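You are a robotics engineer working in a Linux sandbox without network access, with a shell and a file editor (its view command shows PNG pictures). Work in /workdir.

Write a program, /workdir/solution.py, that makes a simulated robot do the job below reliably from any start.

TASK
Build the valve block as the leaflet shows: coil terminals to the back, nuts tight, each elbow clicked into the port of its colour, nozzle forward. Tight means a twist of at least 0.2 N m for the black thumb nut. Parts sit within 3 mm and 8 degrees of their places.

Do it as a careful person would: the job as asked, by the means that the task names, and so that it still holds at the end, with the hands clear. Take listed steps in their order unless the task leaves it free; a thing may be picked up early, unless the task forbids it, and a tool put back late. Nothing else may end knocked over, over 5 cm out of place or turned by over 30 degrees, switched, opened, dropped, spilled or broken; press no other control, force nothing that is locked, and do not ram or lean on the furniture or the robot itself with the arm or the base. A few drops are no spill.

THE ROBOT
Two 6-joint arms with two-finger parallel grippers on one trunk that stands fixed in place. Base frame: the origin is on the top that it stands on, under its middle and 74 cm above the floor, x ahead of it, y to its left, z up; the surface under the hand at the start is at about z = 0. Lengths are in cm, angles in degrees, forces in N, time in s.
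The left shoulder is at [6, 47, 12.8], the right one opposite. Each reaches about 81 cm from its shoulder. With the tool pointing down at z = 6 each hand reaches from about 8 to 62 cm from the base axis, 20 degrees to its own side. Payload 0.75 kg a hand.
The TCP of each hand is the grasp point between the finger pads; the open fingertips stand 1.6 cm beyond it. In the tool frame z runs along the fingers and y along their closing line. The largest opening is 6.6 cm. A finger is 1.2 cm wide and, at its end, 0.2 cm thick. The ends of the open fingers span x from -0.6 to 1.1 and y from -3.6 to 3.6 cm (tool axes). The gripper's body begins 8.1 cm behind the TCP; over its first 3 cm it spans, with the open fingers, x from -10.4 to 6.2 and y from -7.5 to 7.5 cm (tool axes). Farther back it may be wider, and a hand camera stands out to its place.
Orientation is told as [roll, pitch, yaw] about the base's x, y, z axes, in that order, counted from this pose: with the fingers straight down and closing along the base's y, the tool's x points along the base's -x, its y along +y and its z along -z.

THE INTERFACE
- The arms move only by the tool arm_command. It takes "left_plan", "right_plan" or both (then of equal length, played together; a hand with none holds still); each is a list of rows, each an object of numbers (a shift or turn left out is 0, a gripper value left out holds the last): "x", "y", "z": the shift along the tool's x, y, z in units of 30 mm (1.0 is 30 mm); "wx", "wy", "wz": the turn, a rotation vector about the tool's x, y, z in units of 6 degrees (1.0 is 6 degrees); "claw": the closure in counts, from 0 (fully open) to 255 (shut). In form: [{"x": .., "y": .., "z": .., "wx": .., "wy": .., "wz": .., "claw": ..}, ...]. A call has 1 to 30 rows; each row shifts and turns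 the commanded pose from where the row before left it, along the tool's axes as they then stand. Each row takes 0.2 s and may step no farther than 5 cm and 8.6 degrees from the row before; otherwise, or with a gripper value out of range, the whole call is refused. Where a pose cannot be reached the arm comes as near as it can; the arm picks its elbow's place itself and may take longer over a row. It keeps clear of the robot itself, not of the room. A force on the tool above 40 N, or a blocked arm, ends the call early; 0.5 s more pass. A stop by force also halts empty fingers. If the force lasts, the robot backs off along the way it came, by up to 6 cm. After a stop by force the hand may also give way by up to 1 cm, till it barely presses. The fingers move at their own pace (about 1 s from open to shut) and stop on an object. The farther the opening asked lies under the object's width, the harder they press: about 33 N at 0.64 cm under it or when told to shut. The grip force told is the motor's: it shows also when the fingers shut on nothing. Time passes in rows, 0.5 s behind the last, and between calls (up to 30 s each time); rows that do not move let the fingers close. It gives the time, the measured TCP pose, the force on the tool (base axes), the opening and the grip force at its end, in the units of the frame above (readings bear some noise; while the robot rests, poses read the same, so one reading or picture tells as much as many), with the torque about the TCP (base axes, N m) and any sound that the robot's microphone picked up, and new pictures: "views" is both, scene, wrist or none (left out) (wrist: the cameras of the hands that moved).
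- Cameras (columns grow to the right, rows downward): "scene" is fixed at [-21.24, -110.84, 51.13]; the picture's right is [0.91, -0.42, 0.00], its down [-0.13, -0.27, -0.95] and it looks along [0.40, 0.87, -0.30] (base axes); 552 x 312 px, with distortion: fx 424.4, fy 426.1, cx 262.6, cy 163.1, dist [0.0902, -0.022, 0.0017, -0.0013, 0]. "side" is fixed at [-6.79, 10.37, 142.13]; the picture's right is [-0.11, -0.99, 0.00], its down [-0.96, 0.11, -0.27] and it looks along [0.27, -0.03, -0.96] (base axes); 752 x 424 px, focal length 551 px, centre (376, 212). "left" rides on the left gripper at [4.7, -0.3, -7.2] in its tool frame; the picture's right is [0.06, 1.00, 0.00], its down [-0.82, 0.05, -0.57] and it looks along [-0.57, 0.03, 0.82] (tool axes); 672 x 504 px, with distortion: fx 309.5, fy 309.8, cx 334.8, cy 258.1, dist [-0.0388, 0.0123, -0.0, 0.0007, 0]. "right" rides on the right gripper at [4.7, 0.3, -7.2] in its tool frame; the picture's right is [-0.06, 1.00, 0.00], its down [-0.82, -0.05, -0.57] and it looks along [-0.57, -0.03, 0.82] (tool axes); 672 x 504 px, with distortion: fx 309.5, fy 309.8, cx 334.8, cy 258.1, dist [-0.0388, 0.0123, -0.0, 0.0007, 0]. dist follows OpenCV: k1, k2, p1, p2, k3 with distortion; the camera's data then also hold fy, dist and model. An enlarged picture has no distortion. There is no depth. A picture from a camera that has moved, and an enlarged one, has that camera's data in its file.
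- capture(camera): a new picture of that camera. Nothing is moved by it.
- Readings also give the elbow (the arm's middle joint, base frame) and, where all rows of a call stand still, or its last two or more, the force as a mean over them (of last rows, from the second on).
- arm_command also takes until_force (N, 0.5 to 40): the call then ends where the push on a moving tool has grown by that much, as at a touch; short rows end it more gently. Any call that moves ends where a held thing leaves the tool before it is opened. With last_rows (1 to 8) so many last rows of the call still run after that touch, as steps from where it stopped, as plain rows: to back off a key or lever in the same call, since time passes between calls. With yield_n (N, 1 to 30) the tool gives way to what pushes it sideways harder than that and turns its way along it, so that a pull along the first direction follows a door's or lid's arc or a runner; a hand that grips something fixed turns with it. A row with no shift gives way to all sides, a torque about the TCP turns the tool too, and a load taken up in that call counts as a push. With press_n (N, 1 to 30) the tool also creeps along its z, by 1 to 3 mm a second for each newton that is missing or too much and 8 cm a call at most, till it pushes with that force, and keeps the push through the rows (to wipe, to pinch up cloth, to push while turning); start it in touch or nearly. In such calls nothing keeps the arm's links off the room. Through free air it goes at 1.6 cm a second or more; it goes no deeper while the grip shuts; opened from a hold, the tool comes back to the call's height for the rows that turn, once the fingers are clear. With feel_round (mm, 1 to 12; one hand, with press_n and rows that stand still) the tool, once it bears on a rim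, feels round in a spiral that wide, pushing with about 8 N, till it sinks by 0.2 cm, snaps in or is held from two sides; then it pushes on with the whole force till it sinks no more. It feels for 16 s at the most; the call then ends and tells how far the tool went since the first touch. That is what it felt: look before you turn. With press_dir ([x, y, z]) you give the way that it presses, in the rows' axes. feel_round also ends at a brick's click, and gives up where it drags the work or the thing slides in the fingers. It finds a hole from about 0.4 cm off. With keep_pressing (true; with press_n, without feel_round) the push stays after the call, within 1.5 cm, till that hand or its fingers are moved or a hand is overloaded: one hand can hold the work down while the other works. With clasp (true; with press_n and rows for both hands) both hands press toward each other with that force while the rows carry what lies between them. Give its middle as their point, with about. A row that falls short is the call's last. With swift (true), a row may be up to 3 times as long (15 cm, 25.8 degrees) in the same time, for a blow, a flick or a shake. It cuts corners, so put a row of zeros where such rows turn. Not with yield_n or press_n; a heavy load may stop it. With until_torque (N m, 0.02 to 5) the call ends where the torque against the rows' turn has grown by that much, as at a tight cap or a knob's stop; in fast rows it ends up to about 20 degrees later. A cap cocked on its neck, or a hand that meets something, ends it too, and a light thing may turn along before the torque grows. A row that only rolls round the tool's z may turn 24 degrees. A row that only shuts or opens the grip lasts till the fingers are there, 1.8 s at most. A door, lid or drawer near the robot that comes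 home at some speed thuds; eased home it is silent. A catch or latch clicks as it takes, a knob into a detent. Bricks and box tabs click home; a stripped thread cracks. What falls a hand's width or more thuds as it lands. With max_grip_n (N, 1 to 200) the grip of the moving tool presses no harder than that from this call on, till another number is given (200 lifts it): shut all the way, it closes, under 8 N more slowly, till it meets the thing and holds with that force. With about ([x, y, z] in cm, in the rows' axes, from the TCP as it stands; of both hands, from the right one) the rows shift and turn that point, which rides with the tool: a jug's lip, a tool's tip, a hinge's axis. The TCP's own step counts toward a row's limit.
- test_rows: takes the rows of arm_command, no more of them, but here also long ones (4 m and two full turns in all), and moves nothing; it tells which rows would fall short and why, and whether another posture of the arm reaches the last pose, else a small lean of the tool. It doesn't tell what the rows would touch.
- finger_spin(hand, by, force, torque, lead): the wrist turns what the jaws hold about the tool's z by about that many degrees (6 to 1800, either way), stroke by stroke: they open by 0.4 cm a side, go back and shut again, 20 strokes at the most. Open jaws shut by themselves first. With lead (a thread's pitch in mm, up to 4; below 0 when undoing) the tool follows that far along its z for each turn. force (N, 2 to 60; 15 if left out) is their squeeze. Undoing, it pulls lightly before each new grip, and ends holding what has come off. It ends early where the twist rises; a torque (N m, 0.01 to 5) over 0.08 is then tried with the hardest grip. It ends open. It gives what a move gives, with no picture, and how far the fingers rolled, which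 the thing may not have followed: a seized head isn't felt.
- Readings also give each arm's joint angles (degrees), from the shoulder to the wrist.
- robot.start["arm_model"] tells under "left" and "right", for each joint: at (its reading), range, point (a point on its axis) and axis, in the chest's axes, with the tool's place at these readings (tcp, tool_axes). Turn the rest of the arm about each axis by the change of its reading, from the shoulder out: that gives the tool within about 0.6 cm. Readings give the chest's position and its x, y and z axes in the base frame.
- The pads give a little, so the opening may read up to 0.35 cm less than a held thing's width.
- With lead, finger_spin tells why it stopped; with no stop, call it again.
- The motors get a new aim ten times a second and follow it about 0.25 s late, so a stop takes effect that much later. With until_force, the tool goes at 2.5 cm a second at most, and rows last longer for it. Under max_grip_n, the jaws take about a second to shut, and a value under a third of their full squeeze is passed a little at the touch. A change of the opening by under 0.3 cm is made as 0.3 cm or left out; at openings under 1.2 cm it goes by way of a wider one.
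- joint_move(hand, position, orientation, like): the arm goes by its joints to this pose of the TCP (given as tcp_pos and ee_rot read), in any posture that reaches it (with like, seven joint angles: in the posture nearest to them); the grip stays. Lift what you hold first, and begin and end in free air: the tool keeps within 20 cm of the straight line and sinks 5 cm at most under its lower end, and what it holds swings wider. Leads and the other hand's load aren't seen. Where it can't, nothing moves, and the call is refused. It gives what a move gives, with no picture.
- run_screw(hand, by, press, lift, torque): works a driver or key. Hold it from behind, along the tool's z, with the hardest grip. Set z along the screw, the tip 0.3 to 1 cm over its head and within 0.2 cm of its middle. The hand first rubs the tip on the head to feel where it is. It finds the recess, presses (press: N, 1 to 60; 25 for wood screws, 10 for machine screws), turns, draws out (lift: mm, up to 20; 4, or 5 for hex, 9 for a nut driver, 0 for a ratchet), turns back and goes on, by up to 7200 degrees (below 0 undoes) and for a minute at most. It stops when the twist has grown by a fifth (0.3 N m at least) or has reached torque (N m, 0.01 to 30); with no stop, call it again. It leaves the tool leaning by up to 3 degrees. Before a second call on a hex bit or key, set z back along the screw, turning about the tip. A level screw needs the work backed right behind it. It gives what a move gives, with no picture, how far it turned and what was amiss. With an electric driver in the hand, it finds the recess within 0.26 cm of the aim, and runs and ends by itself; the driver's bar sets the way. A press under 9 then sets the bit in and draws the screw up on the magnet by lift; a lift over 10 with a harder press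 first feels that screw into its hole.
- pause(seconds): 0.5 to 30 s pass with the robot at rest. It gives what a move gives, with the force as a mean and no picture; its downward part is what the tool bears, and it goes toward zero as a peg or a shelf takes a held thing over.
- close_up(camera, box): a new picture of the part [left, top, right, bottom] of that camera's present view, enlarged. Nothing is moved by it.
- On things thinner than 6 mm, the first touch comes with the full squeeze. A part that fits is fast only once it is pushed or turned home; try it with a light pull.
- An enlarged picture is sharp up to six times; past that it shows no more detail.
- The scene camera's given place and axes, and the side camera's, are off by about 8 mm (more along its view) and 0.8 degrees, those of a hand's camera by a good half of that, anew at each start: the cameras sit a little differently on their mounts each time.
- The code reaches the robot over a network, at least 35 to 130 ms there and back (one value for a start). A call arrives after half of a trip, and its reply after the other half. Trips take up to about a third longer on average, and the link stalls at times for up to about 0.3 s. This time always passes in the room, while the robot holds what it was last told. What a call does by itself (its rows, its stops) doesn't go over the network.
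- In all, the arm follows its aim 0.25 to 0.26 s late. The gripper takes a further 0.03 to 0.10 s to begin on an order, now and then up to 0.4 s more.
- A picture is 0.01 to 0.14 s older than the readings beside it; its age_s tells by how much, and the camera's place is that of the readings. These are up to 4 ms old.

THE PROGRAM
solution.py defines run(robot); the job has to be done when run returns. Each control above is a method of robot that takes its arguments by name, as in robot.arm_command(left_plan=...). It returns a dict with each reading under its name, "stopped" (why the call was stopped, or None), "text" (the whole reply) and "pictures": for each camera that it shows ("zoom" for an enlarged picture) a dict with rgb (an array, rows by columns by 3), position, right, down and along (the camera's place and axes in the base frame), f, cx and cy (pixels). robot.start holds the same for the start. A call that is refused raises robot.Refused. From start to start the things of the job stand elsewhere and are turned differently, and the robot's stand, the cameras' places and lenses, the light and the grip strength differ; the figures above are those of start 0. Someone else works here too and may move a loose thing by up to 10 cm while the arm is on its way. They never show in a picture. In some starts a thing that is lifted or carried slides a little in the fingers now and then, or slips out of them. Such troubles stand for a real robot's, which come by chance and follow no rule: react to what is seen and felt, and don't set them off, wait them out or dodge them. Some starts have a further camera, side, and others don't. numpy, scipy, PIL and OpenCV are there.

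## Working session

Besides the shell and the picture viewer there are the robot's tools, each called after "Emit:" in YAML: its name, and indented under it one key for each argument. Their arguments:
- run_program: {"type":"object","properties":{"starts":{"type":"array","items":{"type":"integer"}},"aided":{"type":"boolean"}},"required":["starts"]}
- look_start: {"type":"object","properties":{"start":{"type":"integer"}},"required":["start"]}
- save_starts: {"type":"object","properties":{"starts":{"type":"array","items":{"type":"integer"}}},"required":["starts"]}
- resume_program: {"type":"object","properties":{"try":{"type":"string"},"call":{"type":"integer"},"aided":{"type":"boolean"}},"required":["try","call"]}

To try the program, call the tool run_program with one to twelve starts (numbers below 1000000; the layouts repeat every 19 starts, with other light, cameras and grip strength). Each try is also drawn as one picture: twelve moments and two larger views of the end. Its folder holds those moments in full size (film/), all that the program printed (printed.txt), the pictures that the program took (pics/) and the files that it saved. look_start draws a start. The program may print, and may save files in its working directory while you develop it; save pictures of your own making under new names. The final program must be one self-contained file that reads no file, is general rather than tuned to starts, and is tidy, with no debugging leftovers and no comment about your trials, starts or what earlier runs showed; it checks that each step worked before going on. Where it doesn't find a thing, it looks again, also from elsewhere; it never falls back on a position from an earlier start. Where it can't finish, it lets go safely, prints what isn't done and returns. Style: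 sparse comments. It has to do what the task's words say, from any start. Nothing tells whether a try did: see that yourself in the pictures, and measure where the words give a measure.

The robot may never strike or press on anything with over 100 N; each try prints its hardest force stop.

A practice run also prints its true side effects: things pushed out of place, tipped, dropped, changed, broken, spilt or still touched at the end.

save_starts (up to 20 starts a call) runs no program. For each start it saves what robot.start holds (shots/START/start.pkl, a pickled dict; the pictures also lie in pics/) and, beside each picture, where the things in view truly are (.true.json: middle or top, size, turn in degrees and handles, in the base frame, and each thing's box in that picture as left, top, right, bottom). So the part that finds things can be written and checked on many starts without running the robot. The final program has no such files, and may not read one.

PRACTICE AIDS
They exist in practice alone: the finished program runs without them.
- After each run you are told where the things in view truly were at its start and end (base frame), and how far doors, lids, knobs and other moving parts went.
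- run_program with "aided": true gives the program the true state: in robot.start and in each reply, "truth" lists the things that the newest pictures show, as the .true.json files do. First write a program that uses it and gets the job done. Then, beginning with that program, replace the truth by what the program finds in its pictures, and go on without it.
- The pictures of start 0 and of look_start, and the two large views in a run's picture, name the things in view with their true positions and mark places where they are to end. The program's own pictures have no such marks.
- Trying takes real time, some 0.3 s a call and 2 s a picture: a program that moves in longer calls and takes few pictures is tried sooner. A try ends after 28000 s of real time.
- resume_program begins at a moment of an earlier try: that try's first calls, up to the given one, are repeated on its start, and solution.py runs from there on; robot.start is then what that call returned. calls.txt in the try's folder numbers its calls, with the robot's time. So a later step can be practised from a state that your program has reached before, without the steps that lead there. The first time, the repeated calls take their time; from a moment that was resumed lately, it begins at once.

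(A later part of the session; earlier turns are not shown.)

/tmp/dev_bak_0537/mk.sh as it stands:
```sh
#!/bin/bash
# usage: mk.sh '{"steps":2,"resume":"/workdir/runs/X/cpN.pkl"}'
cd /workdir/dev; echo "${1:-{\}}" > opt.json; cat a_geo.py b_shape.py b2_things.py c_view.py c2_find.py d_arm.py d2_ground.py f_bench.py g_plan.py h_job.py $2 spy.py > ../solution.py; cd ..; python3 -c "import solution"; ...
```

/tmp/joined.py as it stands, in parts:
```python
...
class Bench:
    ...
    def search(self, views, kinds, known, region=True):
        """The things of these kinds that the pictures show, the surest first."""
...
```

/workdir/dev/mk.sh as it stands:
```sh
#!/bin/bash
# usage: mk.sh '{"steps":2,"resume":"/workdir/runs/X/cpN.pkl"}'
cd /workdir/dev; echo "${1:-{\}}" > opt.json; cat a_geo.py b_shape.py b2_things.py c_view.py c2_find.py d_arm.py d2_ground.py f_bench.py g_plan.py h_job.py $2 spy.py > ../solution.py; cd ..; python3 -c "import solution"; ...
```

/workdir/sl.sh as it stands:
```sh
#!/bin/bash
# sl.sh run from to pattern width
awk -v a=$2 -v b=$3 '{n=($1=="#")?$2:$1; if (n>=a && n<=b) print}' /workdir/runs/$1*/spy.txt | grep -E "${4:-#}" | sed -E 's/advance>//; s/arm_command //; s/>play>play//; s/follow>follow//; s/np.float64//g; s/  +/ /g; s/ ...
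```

```bash
cd /workdir; ./sl.sh 060_start50 0 999 '#|travel>f' 200| sed 's/build>fit_all>attempt>//'; cd dev; ./mk.sh '{"steps":2,"resume":"/workdir/runs/055_start50/cp376.pkl"}'
```

```text
 # 348 === checkpoint bar
350 486.5 next_part>inspect>view>use>park>travel> {'right_plan': 22} [23.85, -38.13, 28.39] [2.9, -0.4, -0.7] [2.6, 2.2, 2.8] 6.6 
352 491.5 next_part>inspect>view>travel> {'left_plan': 22} [48.78, 8.11, 9.21] [-14.5, 13.4, 56.9] [0.4, -1.6, 2.5] 6.6 
 # 354 inspect bar [49.4 5.08 0.45] 0.85/0.82/0.0 0.83/0.81/0.0 0.19/0.07/0.0 0.18/0.11/0.0 0.14/0.06/0.0 [ 0.07 0.01 0.03 -0.16 -0.13 -1.78 -0. ]
356 503.8 pick>travel> {'left_plan': 30} [48.96, 8.7, 10.16] [4.3, -5.2, -81.9] [-7.9, 7.2, -1.7] 3.19 
357 506.6 pick>travel> {'left_plan': 11} [49.53, 8.83, 4.69] [6.2, -3.7, -94.9] [1.5, -0.7, 1.9] 3.19 
 # 357 pick left cost 18.7 tilt 8.01 width 2.2 3.2 True False
 # 358 hover 0.85 [ 0.06 0. -0.03 0.3 -0.75 0. 0. ]
 # 367 gripped [-0.23 0.21 -0.42 -0.88 -1.26 0.26] 2.16 2.2 [-0.9 1.1 1. ]
 # 369 in hand 0.81 [-0.26 0.02 -0.13 -0.33 -0.83 -0. -0. ]
371 524.5 put>travel> {'left_plan': 23} [25.21, 8.36, 3.99] [7.6, -5.5, -63.3] [0.3, -1.5, 0.9] 2.14 
 # 371 put stop [26. 6. 0.] 0.0 4
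 # 372 in hand 0.83 [ 0.01 -0.01 -0.02 -0.39 0.14 -0.04 -0. ]
 # 375 released 3.62 [ 0.2 -0.3 -3.5]
 # 376 left bar 0.78 [0.1 0.18] [0.12 0.03 0.1 0.17 0.38 0.18 0. ] [0.78]
 # 376 === checkpoint bar
378 531.3 pick>travel> {'left_plan': 9} [25.06, 8.75, 5.1] [1.1, -4.5, -63.4] [0.5, -1.0, 2.5] 4.03 
 # 378 pick left cost 2.92 tilt 5.0 width 2.2 4.0 True True
 # 379 hover 0.86 [ 0.16 0.02 0.03 0.19 0.08 0.11 -0. ]
 # 383 gripped [ 0.05 0.1 -0.05 -0.03 -0.09 0.01] 2.11 2.2 [0. 0.8 5.4]
 # 385 in hand 0.77 [-0.17 0.01 -0.04 -0.1 -0.62 0.16 0. ]
387 543.2 put>travel> {'left_plan': 17} [42.42, 3.63, 11.79] [-0.5, -3.7, -93.3] [6.2, -6.5, 2.0] 2.11 
 # 387 put final [41.69 0.01 5.9 ] 2.5 0.0
 # 388 in hand 0.76 [ 0. -0. 0.01 0.06 2.71 0.01 0. ]
 # 389 target 0.94 121 [ 0.03 -0.01 0. 0.02 0.01 -0.06 -0. ]
 # 398 INSERTED 0: -0.4 -0.1 -0.17 0.9 F-1; 0: 0.8 -1.3 -0.03 -0.3 F-0; 0: 0.7 -1.4 0.11 -7.8 F-1; 0: 0.2 0.2 0.05 -16.1 F1; 0: 0.2 0.1 0.07 -21.6 F-0; 0: 0.4 0.1 0.12 -24.8 F8; 0.02
 # 401 released 3.62 [-0.1 0.3 -2.9]
 # 402 target 0.87 189 [ 0.07 -0.02 -0. 0.13 0.21 -0.13 0. ]
 # 402 left bar 0.67 [-0.01 0. ] [ 0.05 -0.07 -0.01 -0.05 -0.01 0. 0. ] [0.67 0.67]
 # 402 === checkpoint nut
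```

Emit:
resume_program:
  try: "055_start50"
  call: 375

```text
start 50: the program ran to its end; ended at 741 s after 120 calls; force stops 0; side effects: none; picture: runs/061_start50/film.png
truly, at the start (base frame, cm): valve plunger middle [29.1, 14.9, 1.4], turned -174.0 degrees; valve coil middle [35.5, 22.7, 1.4], turned -91.0 degrees; valve plunger middle [42.0, 38.5, 1.4], turned -35.0 degrees; valve coil middle [36.4, 28.0, 1.4], turned -83.0 degrees; valve plunger middle [26.1, -1.2, 1.4], turned -63.0 degrees; valve coil middle [19.9, 18.1, 1.4], turned -13.0 degrees; valve plunger middle [19.8, 22.3, 1.4], turned -57.0 degrees; valve coil middle [29.4, 31.1, 1.4], turned -64.0 degrees; clamp bar middle [49.7, 5.1, 0.5], turned 88.0 degrees; red hose elbow middle [60.9, -20.1, 0.8], turned 148.0 degrees; yellow hose elbow middle [53.2, -18.0, 0.8], turned -28.0 degrees; green hose elbow middle [54.7, -31.6, 0.8], turned -46.0 degrees; blue hose elbow middle [60.9, -30.6, 0.8], turned 100.0 degrees; black thumb nut middle [28.6, -15.9, 0.8], turned 71.0 degrees; black thumb nut middle [35.1, -20.2, 0.8], turned -163.0 degrees; air manifold middle [41.4, 0.0, 4.6], turned -90.0 degrees
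truly, at the end (base frame, cm): valve coil middle [42.1, 6.0, 4.4], turned -91.0 degrees; valve coil middle [42.1, -2.0, 4.4], turned -90.0 degrees; valve coil middle [42.1, 2.0, 4.4], turned -91.0 degrees; valve coil middle [42.1, -6.0, 4.4], turned -89.0 degrees; clamp bar middle [41.9, 0.0, 6.3], turned 90.0 degrees; red hose elbow middle [60.9, -20.1, 0.8], turned 148.0 degrees; yellow hose elbow middle [53.2, -18.0, 0.8], turned -28.0 degrees; green hose elbow middle [54.7, -31.6, 0.8], turned -46.0 degrees; blue hose elbow middle [60.9, -30.6, 0.8], turned 100.0 degrees; black thumb nut middle [41.9, -9.6, 8.0], turned 35.0 degrees; black thumb nut middle [35.1, -20.2, 0.8], turned -163.0 degrees; air manifold middle [41.3, 0.0, 4.6], turned -90.0 degrees; leaflet middle [64.1, 10.8, 13.3], turned -91.0 degrees
halted at 494 enough
494 calls; 2 events: 410 STUCK; 436 STUCK
```

```bash
cd /workdir; ./sl.sh 061_start50 0 999 '#' 300| sed 's/build>fit_all>attempt>//'
```

```text
 # 376 === checkpoint bar
 # 378 pick left cost 2.92 tilt 5.0 width 2.2 4.0 True True
 # 379 hover 0.86 [ 0.11 0.21 0.02 0.18 0.07 0.07 -0. ]
 # 386 gripped [-0.16 0.01 0.02 0.58 -0.86 -0.15] 2.11 2.2 [-0.9 3.7 -0.4]
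 # 388 in hand 0.8 [-0.25 0. -0.04 -0.13 -0.31 -0.03 0. ]
 # 390 put final [41.69 0.01 5.9 ] 2.5 0.0
 # 391 in hand 0.77 [ 0. -0. -0.02 0.1 0.16 0.01 -0. ]
 # 392 target 0.05 137 [-0.05 0.03 -0. 0.01 0.01 0.04 -0. ]
 # 410 STUCK 0: 1.5 -1.4 0.38 -1.3 F-0; 0: -0.5 -0.2 -0.06 -9.8 F-1; 0: 5.1 -0.9 0.01 -12.9 F8; 0: 4.0 -1.0 0.12 -12.1 F10; 1: 3.9 -0.6 0.21 -12.5 F12; 2: 3.5 -0.5 0.48 -12.2 F13; 3: 3.7 0.1 0.17 -12.4 F13; 4: 3.4 0.5 0.50 -12.2 F11; 5: 2.7 0.9 0.45 -11.7 F12; 6: 3.0 2.0 0.33 -12.2 F13;
 # 413 in hand 0.71 [ 0.01 0.01 -0.04 0.06 2.54 0.28 -0. ]
 # 415 in hand 0.75 [-0.01 -0. 0.03 -0.03 -0.12 -0.02 0. ]
 # 416 target 0.05 127 [-0.04 -0.12 0.03 -0.03 0.02 0. 0. ]
 # 436 STUCK 0: 1.0 0.7 0.19 5.6 F-2; 0: 3.1 -0.6 0.34 4.7 F4; 1: 2.9 -0.3 0.42 -1.0 F1; 1: 1.2 -1.4 -0.01 -4.7 F2; 1: 2.4 0.2 0.06 -11.5 F6; 1: 3.5 0.5 0.18 -11.8 F7; 1: 4.1 0.6 0.32 -11.7 F11; 2: 5.1 0.6 0.49 -12.2 F12; 3: 8.2 3.1 0.61 -16.1 F10; 4: 9.9 4.1 0.77 -17.1 F12; 5: 10.1 4.8 0.98 -16.8 F
 # 439 slid? 0.31 0.77 [-0.03 -0. 0.02 0.16 6.13 0.47]
 # 439 in hand 0.77 [-0.03 -0. 0.02 0.21 -5.87 0.45 0. ]
 # 441 in hand 0.75 [-0.02 -0. 0.04 0.18 -0.06 -0.06 0. ]
 # 442 target 0.13 153 [-0.03 -0.02 -0.04 0. -0.02 -0.12 0. ]
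 # 461 INSERTED 0: 0.7 -1.5 -0.06 5.4 F-1; 0: 2.3 -2.0 -0.14 3.9 F5; 1: 2.5 -1.3 -0.01 3.7 F3; 1: 2.5 -1.5 -0.03 3.4 F4; 2: 2.0 -1.7 0.23 1.4 F1; 2: 1.9 -1.6 0.13 1.3 F7; 3: -3.3 -2.0 -0.46 -5.7 F3; 3: 0.6 -0.0 -0.45 -13.2 F4; 3: 1.4 0.5 -0.15 -18.1 F4; 3: 1.9 0.5 0.06 -20.0 F13; 4: 1.5 0.6 0.37 -19
 # 464 released 3.62 [ 0.1 0. -2.3]
 # 465 target 0.86 184 [ 0.01 0.03 -0.01 0.1 0.19 -0.03 -0. ]
 # 465 left bar 0.71 [ 0.03 -0.05] [ 0. -0. -0.47 0.07 -0.22 -0.05 0. ] [0.71 0.71]
 # 465 === checkpoint nut
 # 471 inspect nut [ 28.2 -15.8 0.75] 0.85/0.67/0.0 [ 0.03 0.01 -0.01 -0.19 0.19 1.32 0.01]
 # 473 pick right cost 0.71 tilt 0.27 width 2.6 4.4 True True
 # 474 hover 0.79 [ 0.03 0.02 0. -0.48 0.44 -0.15 0. ]
 # 478 gripped [-0.09 -0.03 -0.05 -0.13 -0. -0.19] 2.64 2.6 [-0.6 1.6 5.5]
 # 480 in hand 0.56 [ 0.03 -0. -0.02 -0.44 -0.02 0.22 -0. ]
 # 482 put final [41.64 -9.59 7.4 ] 1 0.0
 # 483 slid? 0.49 0.49 [ 0.01 0. -0.01 -0.07 0.38 0.07]
 # 483 in hand 0.49 [ 0.01 0. -0.01 -0.08 0.3 0.06 -0. ]
 # 484 target 0.93 213 [-0.04 0.02 -0.01 0.03 0.05 0.05 0. ]
 # 490 INSERTED 0: -0.1 -0.1 0.01 0.0 F-0; 0: 1.0 1.5 0.04 -2.2 F1; 0: 0.3 0.6 0.05 -6.0 F1; 0: 0.3 -0.5 -0.42 -11.3 F-1; -0.13
 # 493 released 4.01 [-0.3 0.1 -2.8]
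 # 494 target 0.89 159 [-0.03 0.06 0.01 0.07 0.01 0.01 0. ]
 # 494 left nut 0.47 [ 0.42 -5.09] [ 0.07 0.02 0.42 -0.58 0.8 -5.09 -0.01] [0.47 0.47]
 # 494 === checkpoint nut
```

```bash
cd /workdir; cat runs/055_*/spy.txt | grep -oE "heard: .*|the (left|right) [a-z]+ (leant|struck|hit|touched).*|stopped in row [0-9]+ \([a-z]+ hand\): [a-z ]{20,45}" | sed -E 's/row [0-9]+ \([a-z]+ hand\)//' | cut -c1-80 | sort | uniq -c | sort -rn | head -20; grep -E "heard: " runs/055_*/spy.txt | grep -v "click>" | sed -E 's/build>fit_all>attempt>//; s/arm_command.*heard/heard/' | cut -c6-150 | head -20; python3 - <<'EOF'
import glob,re,numpy as np
rows=[]
for f in sorted(glob.glob('runs/055*/spy.txt')):
    for l in open(f):
        m=re.search(r'# (\d+) in hand (\S+) \[(.*?)\]',l)
        if m:
            d=np.array(m[3].split(),float)
            if np.abs(d[3:6]).max()>2.5 or np.abs(d[:3]).max()>0.35: rows.append('%s:%s %s'%(f[14:16],m[1],d[:6].round(1)))
print(len(rows));print('\n'.join(rows[:30]))
EOF
```

```text
     50 stopped in : the torque grew by the amount asked
     48 heard: snap
      3 stopped in : the force on the tool changed by as much as w
      1 stopped in : the held thing left the tool
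      1 stopped in : the force on the tool passed its limit at 
16
49:678 [-0.   0.  -0.1  0.  -2.8 -0. ]
50:166 [-0.2 -0.   0.2  0.7  5.5 -0.1]
50:437 [-0.1 -0.  -0.2 -0.2  2.8 -0.6]
50:1005 [ 0.   0.  -0.   0.1 -3.3 -0.1]
51:157 [ 0.   0.   0.2  0.1  4.5 -0.1]
51:382 [ 0.  -0.  -0.  -0.1 -3.7  0. ]
51:389 [-0.   0.   0.   0.1  3.7  0.3]
51:837 [ 0.1  0.   0.2 -0.1 -2.6 -0. ]
55:634 [-0.2 -0.   0.4  0.1 -2.6  0. ]
56:567 [ 0.   0.  -0.  -0.2  3.  -0.2]
56:664 [-0.   0.   0.  -0.3  3.1  0.6]
56:788 [ 0.1  0.  -0.   0.3 -3.1 -0.2]
58:643 [ 0.  -0.   0.   0.   3.3 -0.4]
59:813 [ 0.1  0.  -0.1 -0.   3.   0.3]
59:852 [ 0.2  0.  -0.1  0.3  3.9 -0.4]
60:391 [ 0.   0.  -0.  -0.   2.9  0.5]
```

```bash
cd /workdir; grep -B6 -A10 "held thing left" runs/055_*/spy.txt | sed -E 's/build>fit_all>attempt>//; s/>follow>follow>play>play//; s/runs.055_start//; s/.spy.txt//' | cut -c1-250
```

```text
51-477 732.5 build><genexpr>>attempt>tighten>screw>grip arm_command {'left_plan': 1} [41.8, 9.77, 8.69] [-0.7, 0.2, -178.8] [0.7, -0.2, 1.0] 4.42 
51-478 733.5 build><genexpr>>attempt>tighten>screw>settle>play>play arm_command {'left_plan': 2} [41.8, 10.09, 9.04] [-1.6, 0.1, -178.6] [-3.3, 3.1, -1.2] 4.42 
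51-479 735.3 build><genexpr>>attempt>tighten>screw>roll arm_command {'left_plan': 6, 'until_torque': 0.25} [41.92, 9.97, 9.35] [1.2, 0.8, -47.4] [-0.1, 0.7, -0.7] 4.42 
51-480 736.3 build><genexpr>>attempt>tighten>screw>settle>play>play arm_command {'left_plan': 2} [42.0, 9.51, 8.91] [0.5, 0.2, -46.6] [-0.5, -0.2, 1.4] 4.42 
51-481 737.2 build><genexpr>>attempt>tighten>screw>settle>play>play arm_command {'left_plan': 2} [41.85, 9.71, 8.91] [0.6, 0.8, -46.9] [-3.9, 3.8, -0.9] 4.42 
51-482 738.4 build><genexpr>>attempt>tighten>screw>grip arm_command {'left_plan': 1} [41.97, 9.81, 8.9] [1.0, 0.9, -47.0] [-2.6, 3.4, -0.3] 2.62 
51:483 745.3 build><genexpr>>attempt>tighten>screw>roll arm_command {'left_plan': 29, 'until_torque': 0.26} [42.87, 11.32, 8.99] [-1.6, 2.2, -119.1] [1.4, -0.4, 0.3] 0.0 stopped in row 19 (left hand): the held thing left the tool; the commanded pose 
51:   # 483 stroke 73.61 0.0 0.0 [ 1.05  1.53 -0.03]  the held thing left the tool; the comma
51-484 746.4 build><genexpr>>attempt>tighten>screw>push>play>play arm_command {'left_plan': 3} [42.86, 11.32, 8.99] [-1.6, 2.2, -119.1] [-2.2, 3.3, -0.4] 0.0 
51-485 747.8 build><genexpr>>attempt>tighten>screw>grip arm_command {'left_plan': 1} [42.84, 11.34, 9.01] [-1.7, 2.2, -119.1] [-2.7, 2.4, -1.2] 4.45 
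51-486 748.8 build><genexpr>>attempt>tighten>screw>settle>play>play arm_command {'left_plan': 2} [42.09, 10.01, 8.97] [-0.7, 1.4, -118.8] [3.0, -2.8, -0.4] 4.45 
51-487 750.2 build><genexpr>>attempt>tighten>screw>roll arm_command {'left_plan': 4, 'until_torque': 0.25} [42.03, 10.11, 8.95] [1.3, 1.3, -46.7] [1.0, -0.4, -1.4] 4.45 
51-488 751.1 build><genexpr>>attempt>tighten>screw>settle>play>play arm_command {'left_plan': 2} [42.06, 9.57, 8.97] [0.3, 0.1, -46.5] [0.3, -1.1, -1.1] 4.45 
51-489 752.3 build><genexpr>>attempt>tighten>screw>grip arm_command {'left_plan': 1} [42.14, 9.65, 8.98] [0.3, 0.2, -46.5] [-0.4, 2.7, 0.2] 2.62 
51-490 753.7 build><genexpr>>attempt>tighten>screw>roll arm_command {'left_plan': 29, 'until_torque': 0.245} [42.08, 9.73, 8.99] [0.2, 0.5, -53.9] [1.0, 0.4, 1.4] 2.59 stopped in row 3 (left hand): the torque grew by the amount asked; the commanded p
51-   # 490 stroke 7.43 -0.29 2.59 [ 0.11  0.03 -0.01] the torque grew by the amount asked; the
51-491 754.8 build><genexpr>>attempt>tighten>screw>push>play>play arm_command {'left_plan': 3} [42.05, 9.74, 8.99] [0.2, 0.6, -53.6] [-4.4, 3.9, 0.0] 2.59 
51-492 756.0 build><genexpr>>attempt>tighten>screw>grip arm_command {'left_plan': 1} [42.07, 9.69, 9.0] [0.1, 0.4, -53.5] [0.7, -1.5, 0.1] 4.42 
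```

```bash
cd /workdir/dev; ./mk.sh '{}'; mkdir -p bak3; cp a_geo.py b_shape.py b2_things.py c_view.py c2_find.py d_arm.py d2_ground.py f_bench.py g_plan.py h_job.py spy.py bak3/; python3 strip.py bak/solution_062.py
cat > /workdir/scan.sh <<'EOF'
#!/bin/bash
# scan.sh RUN : odd events
cd /workdir
grep -E "leant|struck|thud|crack|held thing left|passed its limit|heard: pop" runs/$1_*/spy.txt | grep -v "# " | sed -E 's/runs.[0-9]+_start//; s/.spy.txt//; s/build>[^ ]*attempt>//; s/>follow>follow>play>play//; s/arm_command.*\] [0-9.]+ //' | cut -c1-170
grep -E "# [0-9]+ target 0\.[0-2]|push (3[5-7]|None)|slid\?.*|TROUBLE|NOT DONE" runs/$1_*/spy.txt | grep -v "slid? 0.[45]" | sed -E 's/runs.[0-9]+_start//; s/.spy.txt//; s/  +/ /g' | cut -c1-100
EOF
chmod +x /workdir/scan.sh
```

```text
(no output)
```

Emit:
run_program:
  starts: [61,62,63,64,65,66,67,68,69,70,71,72]

```text
start 61: the program ran to its end; ended at 1451 s after 912 calls; force stops 0; side effects: none; picture: runs/062_start61/film.png
truly, at the start (base frame, cm): valve plunger middle [34.8, 9.8, 1.4], turned 83.0 degrees; valve coil middle [26.6, 23.6, 1.4], turned 97.0 degrees; valve plunger middle [11.6, 32.5, 1.4], turned -173.0 degrees; valve coil middle [19.6, 34.2, 1.4], turned -79.0 degrees; valve plunger middle [27.2, 31.8, 1.4], turned 16.0 degrees; valve coil middle [7.9, 22.6, 1.4], turned -115.0 degrees; valve plunger middle [17.7, 17.5, 1.4], turned -168.0 degrees; valve coil middle [24.6, 41.2, 1.4], turned 16.0 degrees; clamp bar middle [10.3, 4.2, 0.5], turned -99.0 degrees; red hose elbow middle [25.0, -18.5, 0.8], turned -144.0 degrees; yellow hose elbow middle [38.8, -18.5, 0.8], turned 179.0 degrees; green hose elbow middle [44.4, -33.2, 0.8], turned -85.0 degrees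; blue hose elbow middle [12.0, -21.6, 0.8], turned -47.0 degrees; black thumb nut middle [4.9, -15.0, 0.8], turned -147.0 degrees; black thumb nut middle [20.5, -12.3, 0.8], turned -59.0 degrees; leaflet middle [50.1, 12.6, 13.3], turned -90.0 degrees
truly, at the end (base frame, cm): valve plunger middle [26.9, 3.0, 4.4], turned 128.0 degrees; valve coil middle [27.1, 3.0, 4.4], turned -90.0 degrees; valve plunger middle [26.9, 11.0, 4.4], turned -126.0 degrees; valve coil middle [27.1, -1.0, 4.4], turned -90.0 degrees; valve plunger middle [26.9, -1.0, 4.4], turned 49.0 degrees; valve coil middle [27.1, 11.0, 4.4], turned -90.0 degrees; valve plunger middle [26.9, 7.0, 4.4], turned -125.0 degrees; valve coil middle [27.1, 7.0, 4.4], turned -90.0 degrees; clamp bar middle [26.9, 5.0, 6.2], turned -90.0 degrees; red hose elbow middle [22.8, 11.0, 3.3], turned -90.0 degrees; yellow hose elbow middle [22.8, 7.0, 3.3], turned -90.0 degrees; green hose elbow middle [22.8, 3.0, 3.3], turned -90.0 degrees; blue hose elbow middle [22.8, -1.0, 3.3], turned -90.0 degrees; black thumb nut middle [26.9, -4.6, 7.5], turned -138.0 degrees; black thumb nut middle [26.9, 14.6, 7.4], turned 64.0 degrees; hex bolt middle [46.5, -46.7, 0.9], turned -89.0 degrees
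The valve block is built.
912 calls; 0 events:

start 62: the program ran to its end; ended at 1321 s after 838 calls; force stops 0; side effects: none; picture: runs/062_start62/film.png
truly, at the start (base frame, cm): valve plunger middle [39.8, 38.0, 1.4], turned 118.0 degrees; valve coil middle [17.7, 13.8, 1.4], turned 175.0 degrees; valve plunger middle [33.0, 18.8, 1.4], turned 83.0 degrees; valve coil middle [23.0, 20.9, 1.4], turned -107.0 degrees; valve plunger middle [44.3, 31.6, 1.4], turned 67.0 degrees; valve coil middle [13.0, 22.7, 1.4], turned -112.0 degrees; valve plunger middle [26.6, 26.7, 1.4], turned -78.0 degrees; valve coil middle [19.7, 35.5, 1.4], turned -82.0 degrees; clamp bar middle [35.2, 5.3, 0.5], turned -86.0 degrees; red hose elbow middle [38.7, -36.3, 0.8], turned 170.0 degrees; yellow hose elbow middle [42.9, -22.6, 0.8], turned 72.0 degrees; green hose elbow middle [32.5, -12.1, 1.0], turned 90.0 degrees; blue hose elbow middle [28.4, -25.8, 0.8], turned -34.0 degrees; black thumb nut middle [9.6, -1.7, 0.8], turned 81.0 degrees; black thumb nut middle [13.2, -19.8, 0.8], turned 85.0 degrees; leaflet middle [50.2, 4.3, 13.3], turned -88.0 degrees
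truly, at the end (base frame, cm): valve coil middle [27.1, -1.0, 4.4], turned -90.0 degrees; valve plunger middle [26.9, 11.0, 4.4], turned 124.0 degrees; valve coil middle [27.1, 7.0, 4.4], turned -90.0 degrees; valve coil middle [27.1, 11.0, 4.4], turned -90.0 degrees; valve plunger middle [26.9, 7.0, 4.4], turned -61.0 degrees; valve coil middle [27.2, 3.0, 4.4], turned -90.0 degrees; clamp bar middle [26.9, 5.0, 6.2], turned -90.0 degrees; red hose elbow middle [22.8, 11.0, 3.3], turned -90.0 degrees; yellow hose elbow middle [22.8, 7.0, 3.3], turned -90.0 degrees; green hose elbow middle [22.8, 3.0, 3.3], turned -90.0 degrees; blue hose elbow middle [22.8, -1.0, 3.3], turned -90.0 degrees; black thumb nut middle [26.9, 14.6, 7.4], turned -169.0 degrees; black thumb nut middle [26.9, -4.6, 7.5], turned 93.0 degrees; hex bolt middle [46.5, -46.7, 0.9], turned -89.0 degrees; parts bin middle [50.0, -50.0, 4.3], turned -88.0 degrees; hex bolt middle [51.0, -46.6, 0.9], turned -89.0 degrees
The valve block is built.
838 calls; 2 events: 142 gone; 685 green elbow is not where it was

start 63: the program ran to its end; ended at 1472 s after 895 calls; force stops 0; side effects: none; picture: runs/062_start63/film.png
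truly, at the start (base frame, cm): valve plunger middle [17.5, 12.4, 1.4], turned -20.0 degrees; valve coil middle [14.1, 22.3, 1.4], turned 161.0 degrees; valve plunger middle [25.6, 40.1, 1.4], turned 142.0 degrees; valve coil middle [20.0, 36.4, 1.4], turned -105.0 degrees; valve plunger middle [34.4, -0.7, 1.4], turned -117.0 degrees; valve coil middle [5.7, 23.6, 1.4], turned -149.0 degrees; valve plunger middle [37.2, 18.3, 1.4], turned 13.0 degrees; valve coil middle [10.5, 33.5, 1.4], turned 5.0 degrees; clamp bar middle [10.8, 6.5, 0.5], turned 88.0 degrees; red hose elbow middle [46.7, -15.4, 0.8], turned 74.0 degrees; yellow hose elbow middle [39.0, -13.6, 0.8], turned 139.0 degrees; green hose elbow middle [28.6, -21.7, 0.8], turned -50.0 degrees; blue hose elbow middle [37.0, 7.3, 0.8], turned 55.0 degrees; black thumb nut middle [17.8, -2.3, 0.8], turned 51.0 degrees; black thumb nut middle [38.8, -27.1, 0.8], turned 104.0 degrees; air manifold middle [26.4, 10.0, 4.6], turned -90.0 degrees
truly, at the end (base frame, cm): valve plunger middle [26.9, 4.0, 4.4], turned 35.0 degrees; valve coil middle [27.2, 12.0, 4.4], turned -90.0 degrees; valve coil middle [27.1, 16.0, 4.4], turned -89.0 degrees; valve coil middle [27.1, 8.0, 4.4], turned -90.0 degrees; valve coil middle [27.2, 4.0, 4.4], turned -90.0 degrees; clamp bar middle [26.8, 10.0, 6.2], turned 90.0 degrees; red hose elbow middle [22.8, 16.0, 3.3], turned -91.0 degrees; yellow hose elbow middle [22.8, 12.0, 3.3], turned -90.0 degrees; green hose elbow middle [22.8, 8.0, 3.3], turned -89.0 degrees; blue hose elbow middle [22.8, 4.0, 3.3], turned -90.0 degrees; black thumb nut middle [26.9, 19.6, 7.4], turned -121.0 degrees; black thumb nut middle [26.9, 0.4, 7.5], turned 85.0 degrees; hex bolt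 middle [46.5, -41.7, 0.9], turned -89.0 degrees; parts bin middle [50.0, -45.0, 4.3], turned -88.0 degrees; air manifold middle [26.4, 10.0, 4.6], turned -90.0 degrees; hex bolt middle [51.0, -41.6, 0.9], turned -89.0 degrees
The valve block is built.
895 calls; 0 events:

start 64: the program ran to its end; ended at 1355 s after 823 calls; force stops 0; side effects: none; picture: runs/062_start64/film.png
truly, at the start (base frame, cm): valve plunger middle [43.6, 8.8, 1.4], turned -122.0 degrees; valve coil middle [42.9, -1.4, 1.4], turned -153.0 degrees; valve plunger middle [21.8, 25.5, 1.4], turned -55.0 degrees; valve coil middle [28.3, 20.1, 1.4], turned -168.0 degrees; valve plunger middle [22.5, 12.9, 1.4], turned -66.0 degrees; valve coil middle [12.6, 8.8, 1.4], turned -46.0 degrees; valve plunger middle [23.1, 7.6, 1.4], turned -22.0 degrees; valve coil middle [18.9, 34.1, 1.4], turned 19.0 degrees; clamp bar middle [19.0, -3.3, 0.5], turned -93.0 degrees; red hose elbow middle [10.9, -29.0, 0.8], turned -144.0 degrees; yellow hose elbow middle [28.8, -36.7, 0.8], turned 16.0 degrees; green hose elbow middle [43.8, -35.9, 0.8], turned 144.0 degrees; blue hose elbow middle [25.2, -19.0, 0.8], turned -113.0 degrees; black thumb nut middle [32.7, -17.8, 0.8], turned -169.0 degrees; black thumb nut middle [24.1, -5.4, 0.8], turned 104.0 degrees; air manifold middle [31.4, 0.0, 4.6], turned -90.0 degrees
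truly, at the end (base frame, cm): valve plunger middle [31.9, -6.0, 4.4], turned 102.0 degrees; valve coil middle [32.1, -2.0, 4.4], turned -93.0 degrees; valve plunger middle [31.9, -2.0, 4.4], turned -35.0 degrees; valve coil middle [32.1, 2.0, 4.4], turned -93.0 degrees; valve plunger middle [31.9, 6.0, 4.4], turned -34.0 degrees; valve coil middle [32.2, 6.0, 4.4], turned -90.0 degrees; valve plunger middle [31.9, 2.0, 4.4], turned 12.0 degrees; valve coil middle [32.2, -6.0, 4.4], turned -90.0 degrees; clamp bar middle [31.9, 0.1, 6.2], turned -90.0 degrees; red hose elbow middle [27.8, 6.0, 3.3], turned -90.0 degrees; yellow hose elbow middle [27.8, 2.0, 3.3], turned -90.0 degrees; green hose elbow middle [27.8, -2.0, 3.3], turned -90.0 degrees; blue hose elbow middle [27.8, -6.0, 3.3], turned -90.0 degrees; black thumb nut middle [31.9, 9.6, 7.4], turned 66.0 degrees; black thumb nut middle [31.9, -9.6, 7.5], turned 129.0 degrees; air fitting middle [48.2, 52.2, 1.2], turned -94.0 degrees
The valve block is built.
823 calls; 1 events: 566 STUCK

start 65: the program ran to its end; ended at 1391 s after 847 calls; force stops 0; side effects: none; picture: runs/062_start65/film.png
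truly, at the start (base frame, cm): valve plunger middle [12.4, 23.7, 1.4], turned -88.0 degrees; valve coil middle [27.0, 12.6, 1.4], turned 178.0 degrees; valve plunger middle [14.6, 13.4, 1.4], turned 50.0 degrees; valve coil middle [24.0, 20.6, 1.4], turned -109.0 degrees; valve plunger middle [17.9, 24.8, 1.4], turned 51.0 degrees; valve coil middle [8.3, 15.5, 1.4], turned 151.0 degrees; valve plunger middle [35.9, 0.4, 1.4], turned 41.0 degrees; valve coil middle [19.8, 30.2, 1.4], turned 6.0 degrees; clamp bar middle [11.9, -0.7, 0.5], turned -102.0 degrees; red hose elbow middle [28.3, -23.6, 0.8], turned 141.0 degrees; yellow hose elbow middle [39.7, -34.5, 0.8], turned -81.0 degrees; green hose elbow middle [19.0, -4.9, 0.8], turned -54.0 degrees; blue hose elbow middle [34.1, -18.0, 0.8], turned -160.0 degrees; black thumb nut middle [23.4, -36.3, 0.8], turned -58.0 degrees; black thumb nut middle [-2.0, -28.5, 0.8], turned -147.0 degrees; air manifold middle [26.3, -5.0, 4.6], turned -90.0 degrees
truly, at the end (base frame, cm): valve plunger middle [26.9, -7.0, 4.4], turned -35.0 degrees; valve coil middle [27.1, 0.9, 4.4], turned -90.0 degrees; valve plunger middle [26.9, -11.0, 4.4], turned 100.0 degrees; valve coil middle [27.2, -3.1, 4.4], turned -90.0 degrees; valve plunger middle [26.9, -3.0, 4.4], turned 101.0 degrees; valve coil middle [27.2, -11.0, 4.4], turned -90.0 degrees; valve plunger middle [26.9, 1.0, 4.4], turned 167.0 degrees; valve coil middle [27.2, -7.0, 4.4], turned -91.0 degrees; clamp bar middle [26.9, -5.1, 6.2], turned -90.0 degrees; red hose elbow middle [22.8, 1.0, 3.3], turned -90.0 degrees; yellow hose elbow middle [22.8, -3.0, 3.3], turned -90.0 degrees; green hose elbow middle [22.8, -7.0, 3.3], turned -90.0 degrees; blue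 hose elbow middle [22.8, -11.0, 3.3], turned -90.0 degrees; black thumb nut middle [26.9, -14.6, 7.5], turned -51.0 degrees; black thumb nut middle [26.9, 4.6, 7.4], turned -25.0 degrees; parts bin middle [50.0, 50.0, 4.3], turned -92.0 degrees
The valve block is built.
847 calls; 0 events:

start 66: the program ran to its end; ended at 1641 s after 961 calls; force stops 0; side effects: none; picture: runs/062_start66/film.png
truly, at the start (base frame, cm): valve plunger middle [2.3, 20.7, 1.4], turned 7.0 degrees; valve coil middle [26.8, 10.9, 1.4], turned -29.0 degrees; valve plunger middle [9.1, 16.0, 1.4], turned 90.0 degrees; valve coil middle [36.4, 25.6, 1.4], turned 123.0 degrees; valve plunger middle [17.0, -7.6, 1.4], turned 126.0 degrees; valve coil middle [14.6, 17.4, 1.4], turned 71.0 degrees; valve plunger middle [6.1, -4.8, 1.4], turned 133.0 degrees; valve coil middle [23.4, 20.0, 1.4], turned 61.0 degrees; clamp bar middle [12.8, 0.6, 0.5], turned -88.0 degrees; red hose elbow middle [22.2, -47.1, 0.8], turned -86.0 degrees; yellow hose elbow middle [36.6, -16.1, 0.8], turned -39.0 degrees; green hose elbow middle [21.3, -22.1, 0.8], turned -21.0 degrees; blue hose elbow middle [48.5, -38.3, 0.8], turned 162.0 degrees; black thumb nut middle [20.8, -39.5, 0.8], turned 97.0 degrees; black thumb nut middle [6.5, -11.5, 0.8], turned -88.0 degrees; air manifold middle [26.3, -5.0, 4.6], turned -90.0 degrees
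truly, at the end (base frame, cm): valve coil middle [27.1, -3.0, 4.4], turned -90.0 degrees; valve coil middle [27.1, -11.0, 4.4], turned -91.0 degrees; valve coil middle [27.1, -7.0, 4.4], turned -90.0 degrees; valve coil middle [27.1, 1.0, 4.4], turned -90.0 degrees; clamp bar middle [26.9, -4.9, 6.2], turned -90.0 degrees; red hose elbow middle [22.8, 1.0, 3.3], turned -90.0 degrees; yellow hose elbow middle [22.8, -3.0, 3.3], turned -90.0 degrees; green hose elbow middle [22.8, -7.0, 3.3], turned -89.0 degrees; blue hose elbow middle [22.8, -11.0, 3.3], turned -90.0 degrees; black thumb nut middle [26.9, -14.6, 7.5], turned 89.0 degrees; black thumb nut middle [26.9, 4.6, 7.4], turned 40.0 degrees; air fitting middle [43.2, 47.2, 1.2], turned -94.0 degrees; parts bin middle [50.0, 50.0, 4.3], turned -92.0 degrees; hex bolt middle [46.5, -56.7, 0.9], turned -89.0 degrees; air fitting middle [49.2, 53.2, 1.2], turned -95.0 degrees; air manifold middle [26.4, -5.0, 4.6], turned -90.0 degrees
The valve block is built.
961 calls; 3 events: 120 STUCK; 309 coil is not where it was; 346 gone

start 67: the program ran to its end; ended at 1344 s after 846 calls; force stops 0; side effects: none; picture: runs/062_start67/film.png
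truly, at the start (base frame, cm): valve plunger middle [32.3, 33.2, 1.4], turned 101.0 degrees; valve coil middle [31.7, 15.4, 1.4], turned -104.0 degrees; valve plunger middle [12.2, 21.3, 1.4], turned 122.0 degrees; valve coil middle [26.5, 21.1, 1.4], turned -59.0 degrees; valve plunger middle [40.9, -4.7, 1.4], turned 154.0 degrees; valve coil middle [16.0, 14.4, 1.4], turned -80.0 degrees; valve plunger middle [26.1, 35.9, 1.4], turned -141.0 degrees; valve coil middle [5.5, 25.4, 1.4], turned -103.0 degrees; clamp bar middle [15.5, -0.4, 0.5], turned -68.0 degrees; red hose elbow middle [45.2, -19.7, 0.8], turned -100.0 degrees; yellow hose elbow middle [13.1, -15.9, 0.8], turned 1.0 degrees; green hose elbow middle [29.5, -27.0, 0.8], turned -73.0 degrees; blue hose elbow middle [47.0, -37.4, 0.8], turned -89.0 degrees; black thumb nut middle [29.8, -16.5, 0.8], turned -163.0 degrees; black thumb nut middle [14.2, -30.9, 0.8], turned 45.0 degrees; air manifold middle [31.4, 0.0, 4.6], turned -90.0 degrees
truly, at the end (base frame, cm): valve plunger middle [31.9, -2.0, 4.4], turned 101.0 degrees; valve coil middle [32.2, -2.0, 4.4], turned -90.0 degrees; valve plunger middle [31.9, 6.0, 4.4], turned 97.0 degrees; valve coil middle [32.2, 2.0, 4.4], turned -90.0 degrees; valve plunger middle [31.9, -6.0, 4.4], turned 25.0 degrees; valve coil middle [32.2, -6.0, 4.4], turned -90.0 degrees; valve plunger middle [31.9, 2.0, 4.4], turned -124.0 degrees; valve coil middle [32.1, 6.0, 4.4], turned -89.0 degrees; clamp bar middle [31.9, 0.1, 6.2], turned -90.0 degrees; red hose elbow middle [27.8, 6.0, 3.3], turned -90.0 degrees; yellow hose elbow middle [27.8, 2.0, 3.3], turned -90.0 degrees; green hose elbow middle [27.8, -2.0, 3.3], turned -90.0 degrees; blue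 hose elbow middle [27.8, -6.0, 3.3], turned -90.0 degrees; black thumb nut middle [31.9, -9.6, 7.5], turned 130.0 degrees; black thumb nut middle [31.9, 9.6, 7.4], turned 103.0 degrees; hex bolt middle [51.5, -51.7, 0.9], turned -89.0 degrees
The valve block is built.
846 calls; 0 events:

start 68: the program ran to its end; ended at 1331 s after 812 calls; force stops 0; side effects: none; picture: runs/062_start68/film.png
truly, at the start (base frame, cm): valve plunger middle [46.6, 35.0, 1.4], turned 166.0 degrees; valve coil middle [32.8, 16.5, 1.4], turned -161.0 degrees; valve plunger middle [23.9, 20.2, 1.4], turned -64.0 degrees; valve coil middle [32.2, 22.2, 1.4], turned -75.0 degrees; valve plunger middle [11.1, 15.8, 1.4], turned -144.0 degrees; valve coil middle [18.7, 17.0, 1.4], turned -76.0 degrees; valve plunger middle [17.4, 11.7, 1.4], turned 18.0 degrees; valve coil middle [22.9, 28.5, 1.4], turned -31.0 degrees; clamp bar middle [18.1, -6.4, 0.5], turned -86.0 degrees; red hose elbow middle [27.1, -29.5, 0.8], turned 86.0 degrees; yellow hose elbow middle [35.9, -47.6, 0.8], turned 169.0 degrees; green hose elbow middle [48.3, -38.1, 0.8], turned 111.0 degrees; blue hose elbow middle [31.5, -17.6, 0.8], turned 78.0 degrees; black thumb nut middle [47.3, -27.0, 0.8], turned -124.0 degrees; black thumb nut middle [20.2, -42.9, 0.8], turned -84.0 degrees; leaflet middle [48.3, 11.1, 13.3], turned -94.0 degrees
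truly, at the end (base frame, cm): valve coil middle [32.1, -6.0, 4.4], turned -92.0 degrees; valve plunger middle [31.9, -2.0, 4.4], turned -56.0 degrees; valve coil middle [32.2, -2.0, 4.4], turned -90.0 degrees; valve plunger middle [31.9, 6.0, 4.4], turned 144.0 degrees; valve coil middle [32.1, 2.0, 4.4], turned -90.0 degrees; valve plunger middle [31.9, 2.0, 4.4], turned 56.0 degrees; valve coil middle [32.1, 6.0, 4.4], turned -89.0 degrees; clamp bar middle [31.9, 0.1, 6.2], turned -90.0 degrees; red hose elbow middle [27.8, 6.0, 3.3], turned -90.0 degrees; yellow hose elbow middle [27.8, 2.0, 3.3], turned -90.0 degrees; green hose elbow middle [27.8, -2.0, 3.3], turned -90.0 degrees; blue hose elbow middle [27.8, -6.0, 3.3], turned -90.0 degrees; black thumb nut middle [31.9, -9.6, 7.5], turned 174.0 degrees; black thumb nut middle [31.9, 9.6, 7.4], turned 18.0 degrees; air fitting middle [48.2, 52.2, 1.2], turned -94.0 degrees; hex bolt middle [51.5, -51.7, 0.9], turned -89.0 degrees
The valve block is built.
812 calls; 0 events:

start 69: the program ran to its end; ended at 1548 s after 921 calls; force stops 0; side effects: none; picture: runs/062_start69/film.png
truly, at the start (base frame, cm): valve plunger middle [29.1, 14.9, 1.4], turned -174.0 degrees; valve coil middle [35.5, 22.7, 1.4], turned -91.0 degrees; valve plunger middle [42.1, 38.4, 1.4], turned -35.0 degrees; valve coil middle [36.4, 28.0, 1.4], turned -83.0 degrees; valve plunger middle [26.1, -1.2, 1.4], turned -63.0 degrees; valve coil middle [19.9, 18.1, 1.4], turned -13.0 degrees; valve coil middle [29.4, 31.1, 1.4], turned -64.0 degrees; clamp bar middle [49.7, 5.1, 0.5], turned 88.0 degrees; red hose elbow middle [60.9, -20.1, 0.8], turned 148.0 degrees; yellow hose elbow middle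 [53.2, -18.0, 0.8], turned -28.0 degrees; green hose elbow middle [54.7, -31.6, 0.8], turned -46.0 degrees; blue hose elbow middle [60.9, -30.6, 0.8], turned 100.0 degrees; black thumb nut middle [28.6, -15.9, 0.8], turned 71.0 degrees; black thumb nut middle [35.1, -20.3, 0.8], turned -163.0 degrees; air manifold middle [41.4, 0.0, 4.6], turned -90.0 degrees; leaflet middle [64.1, 10.7, 13.3], turned -91.0 degrees
truly, at the end (base frame, cm): valve coil middle [42.1, -6.0, 4.4], turned -91.0 degrees; valve coil middle [42.1, 5.9, 4.4], turned -90.0 degrees; valve coil middle [42.1, -2.0, 4.4], turned -90.0 degrees; valve coil middle [42.1, 1.9, 4.4], turned -90.0 degrees; clamp bar middle [41.9, 0.0, 6.2], turned 90.0 degrees; red hose elbow middle [37.8, 6.0, 3.3], turned -90.0 degrees; yellow hose elbow middle [37.8, 2.0, 3.3], turned -90.0 degrees; green hose elbow middle [37.8, -2.0, 3.3], turned -90.0 degrees; blue hose elbow middle [37.8, -6.0, 3.3], turned -90.0 degrees; black thumb nut middle [41.9, -9.6, 7.5], turned 60.0 degrees; black thumb nut middle [41.9, 9.6, 7.4], turned 10.0 degrees
The valve block is built.
921 calls; 1 events: 366 fingers did not get bar

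start 70: the program ran to its end; ended at 1331 s after 838 calls; force stops 0; side effects: none; picture: runs/062_start70/film.png
truly, at the start (base frame, cm): valve plunger middle [33.6, 23.0, 1.4], turned -9.0 degrees; valve coil middle [50.4, 6.9, 1.4], turned 153.0 degrees; valve plunger middle [35.6, 30.2, 1.4], turned -109.0 degrees; valve coil middle [20.8, 29.8, 1.4], turned -65.0 degrees; valve plunger middle [28.4, 17.8, 1.4], turned 58.0 degrees; valve coil middle [22.1, 19.1, 1.4], turned -130.0 degrees; valve plunger middle [26.9, 9.4, 1.4], turned 103.0 degrees; valve coil middle [28.8, 37.9, 1.4], turned -91.0 degrees; clamp bar middle [32.1, 0.9, 0.5], turned -96.0 degrees; red hose elbow middle [32.0, -33.7, 0.8], turned 83.0 degrees; yellow hose elbow middle [58.5, -39.9, 0.8], turned -7.0 degrees; green hose elbow middle [48.0, -38.2, 0.8], turned -28.0 degrees; blue hose elbow middle [24.4, -15.8, 0.8], turned 7.0 degrees; black thumb nut middle [30.4, -22.8, 0.8], turned 110.0 degrees; black thumb nut middle [50.4, -5.5, 0.8], turned -9.0 degrees; air manifold middle [41.4, 0.0, 4.6], turned -90.0 degrees
truly, at the end (base frame, cm): valve coil middle [42.1, 6.0, 4.4], turned -91.0 degrees; valve coil middle [42.1, -6.0, 4.4], turned -90.0 degrees; valve coil middle [42.1, -2.0, 4.4], turned -91.0 degrees; valve coil middle [42.2, 2.0, 4.4], turned -90.0 degrees; clamp bar middle [41.9, 0.1, 6.2], turned -90.0 degrees; red hose elbow middle [37.8, 6.0, 3.3], turned -90.0 degrees; yellow hose elbow middle [37.8, 2.0, 3.3], turned -90.0 degrees; green hose elbow middle [37.8, -2.0, 3.3], turned -90.0 degrees; blue hose elbow middle [37.8, -6.0, 3.3], turned -90.0 degrees; black thumb nut middle [41.9, -9.6, 7.5], turned 95.0 degrees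; black thumb nut middle [41.9, 9.6, 7.4], turned 103.0 degrees
The valve block is built.
838 calls; 0 events:

start 71: the program ran to its end; ended at 1455 s after 862 calls; force stops 0; side effects: none; picture: runs/062_start71/film.png
truly, at the start (base frame, cm): valve plunger middle [26.2, 22.5, 1.4], turned -178.0 degrees; valve coil middle [10.0, 11.8, 1.4], turned -68.0 degrees; valve plunger middle [30.3, 22.4, 1.4], turned 43.0 degrees; valve coil middle [42.7, 31.9, 1.4], turned -177.0 degrees; valve plunger middle [27.6, 17.0, 1.4], turned 37.0 degrees; valve coil middle [23.2, 13.3, 1.4], turned -11.0 degrees; valve plunger middle [31.7, 18.9, 1.4], turned 16.0 degrees; valve coil middle [4.6, 18.2, 1.4], turned -130.0 degrees; clamp bar middle [17.6, -2.0, 0.5], turned -112.0 degrees; red hose elbow middle [36.5, -17.9, 1.3], turned 86.0 degrees; yellow hose elbow middle [43.7, -26.9, 0.8], turned -167.0 degrees; green hose elbow middle [37.2, -41.8, 0.8], turned 21.0 degrees; blue hose elbow middle [50.2, -39.0, 0.8], turned -165.0 degrees; black thumb nut middle [25.0, -23.4, 0.8], turned 137.0 degrees; black thumb nut middle [19.6, -33.9, 0.8], turned -146.0 degrees; air manifold middle [31.4, 0.0, 4.6], turned -90.0 degrees
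truly, at the end (base frame, cm): valve plunger middle [31.9, 2.0, 4.4], turned -138.0 degrees; valve coil middle [32.1, 6.0, 4.4], turned -89.0 degrees; valve plunger middle [31.9, -2.0, 4.4], turned 75.0 degrees; valve coil middle [32.1, 2.0, 4.4], turned -91.0 degrees; valve plunger middle [31.9, 6.0, 4.4], turned 78.0 degrees; valve coil middle [32.2, -2.0, 4.4], turned -90.0 degrees; valve plunger middle [31.9, -6.0, 4.4], turned 13.0 degrees; valve coil middle [32.2, -6.0, 4.4], turned -91.0 degrees; clamp bar middle [31.9, 0.0, 6.2], turned -90.0 degrees; red hose elbow middle [27.8, 6.0, 3.3], turned -90.0 degrees; yellow hose elbow middle [27.8, 2.0, 3.3], turned -90.0 degrees; green hose elbow middle [27.8, -2.0, 3.3], turned -90.0 degrees; blue hose elbow middle [27.8, -6.0, 3.3], turned -90.0 degrees; black thumb nut middle [31.9, -9.6, 7.5], turned 84.0 degrees; black thumb nut middle [31.9, 9.6, 7.4], turned -156.0 degrees; air fitting middle [48.2, 52.2, 1.2], turned -94.0 degrees
The valve block is built.
862 calls; 1 events: 262 gone

start 72: the program ran to its end; ended at 1434 s after 899 calls; force stops 0; side effects: none; picture: runs/062_start72/film.png
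truly, at the start (base frame, cm): valve plunger middle [17.6, 27.1, 1.4], turned -7.0 degrees; valve coil middle [35.4, 9.6, 1.4], turned 160.0 degrees; valve plunger middle [27.6, 33.4, 1.4], turned 138.0 degrees; valve coil middle [35.5, 15.4, 1.4], turned 8.0 degrees; valve plunger middle [28.0, 44.8, 1.4], turned 132.0 degrees; valve coil middle [28.4, 20.8, 1.4], turned 4.0 degrees; valve plunger middle [4.8, 10.0, 1.4], turned -45.0 degrees; valve coil middle [26.4, 28.2, 1.4], turned 143.0 degrees; clamp bar middle [12.0, 10.3, 0.5], turned -92.0 degrees; red hose elbow middle [36.6, -20.4, 0.8], turned 35.0 degrees; yellow hose elbow middle [34.2, -3.7, 0.8], turned -54.0 degrees; green hose elbow middle [35.1, -10.9, 0.8], turned 96.0 degrees; blue hose elbow middle [38.1, -29.8, 0.8], turned -120.0 degrees; black thumb nut middle [9.9, -6.8, 0.8], turned 139.0 degrees; black thumb nut middle [19.7, -12.4, 0.8], turned 163.0 degrees; air manifold middle [26.4, 5.0, 4.6], turned -90.0 degrees
truly, at the end (base frame, cm): valve plunger middle [26.9, 7.0, 4.4], turned 34.0 degrees; valve coil middle [27.2, 11.0, 4.4], turned -90.0 degrees; valve coil middle [27.2, -1.0, 4.4], turned -90.0 degrees; valve plunger middle [26.9, -1.0, 4.4], turned 124.0 degrees; valve coil middle [27.2, 3.0, 4.4], turned -89.0 degrees; valve plunger middle [26.9, 3.0, 4.4], turned -11.0 degrees; valve coil middle [27.2, 7.0, 4.4], turned -91.0 degrees; clamp bar middle [26.9, 5.0, 6.2], turned -90.0 degrees; red hose elbow middle [22.8, 11.0, 3.3], turned -90.0 degrees; yellow hose elbow middle [22.8, 7.0, 3.3], turned -90.0 degrees; green hose elbow middle [22.8, 3.0, 3.3], turned -90.0 degrees; blue hose elbow middle [22.8, -1.0, 3.3], turned -90.0 degrees; black thumb nut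 middle [26.9, 14.6, 7.4], turned 110.0 degrees; black thumb nut middle [26.9, -4.6, 7.5], turned 132.0 degrees; hex bolt middle [46.5, -46.7, 0.9], turned -89.0 degrees; air fitting middle [43.2, 57.2, 1.2], turned -94.0 degrees
The valve block is built.
899 calls; 2 events: 305 coil is not where it was; 308 gone
```

```bash
/workdir/scan.sh 062
```

```text
62: # 685 TROUBLE the green elbow is not where it was
65: # 401 target 0.0 0 [0. 0. 0. 0. 0. 0. 0.]
66: # 309 TROUBLE the coil is not where it was
69: # 366 TROUBLE the fingers did not get the bar
70: # 400 slid? 0.37 0.51 [ 0.19 0. -0.27 0.11 -10.71 0.51]
72: # 305 TROUBLE the coil is not where it was
```

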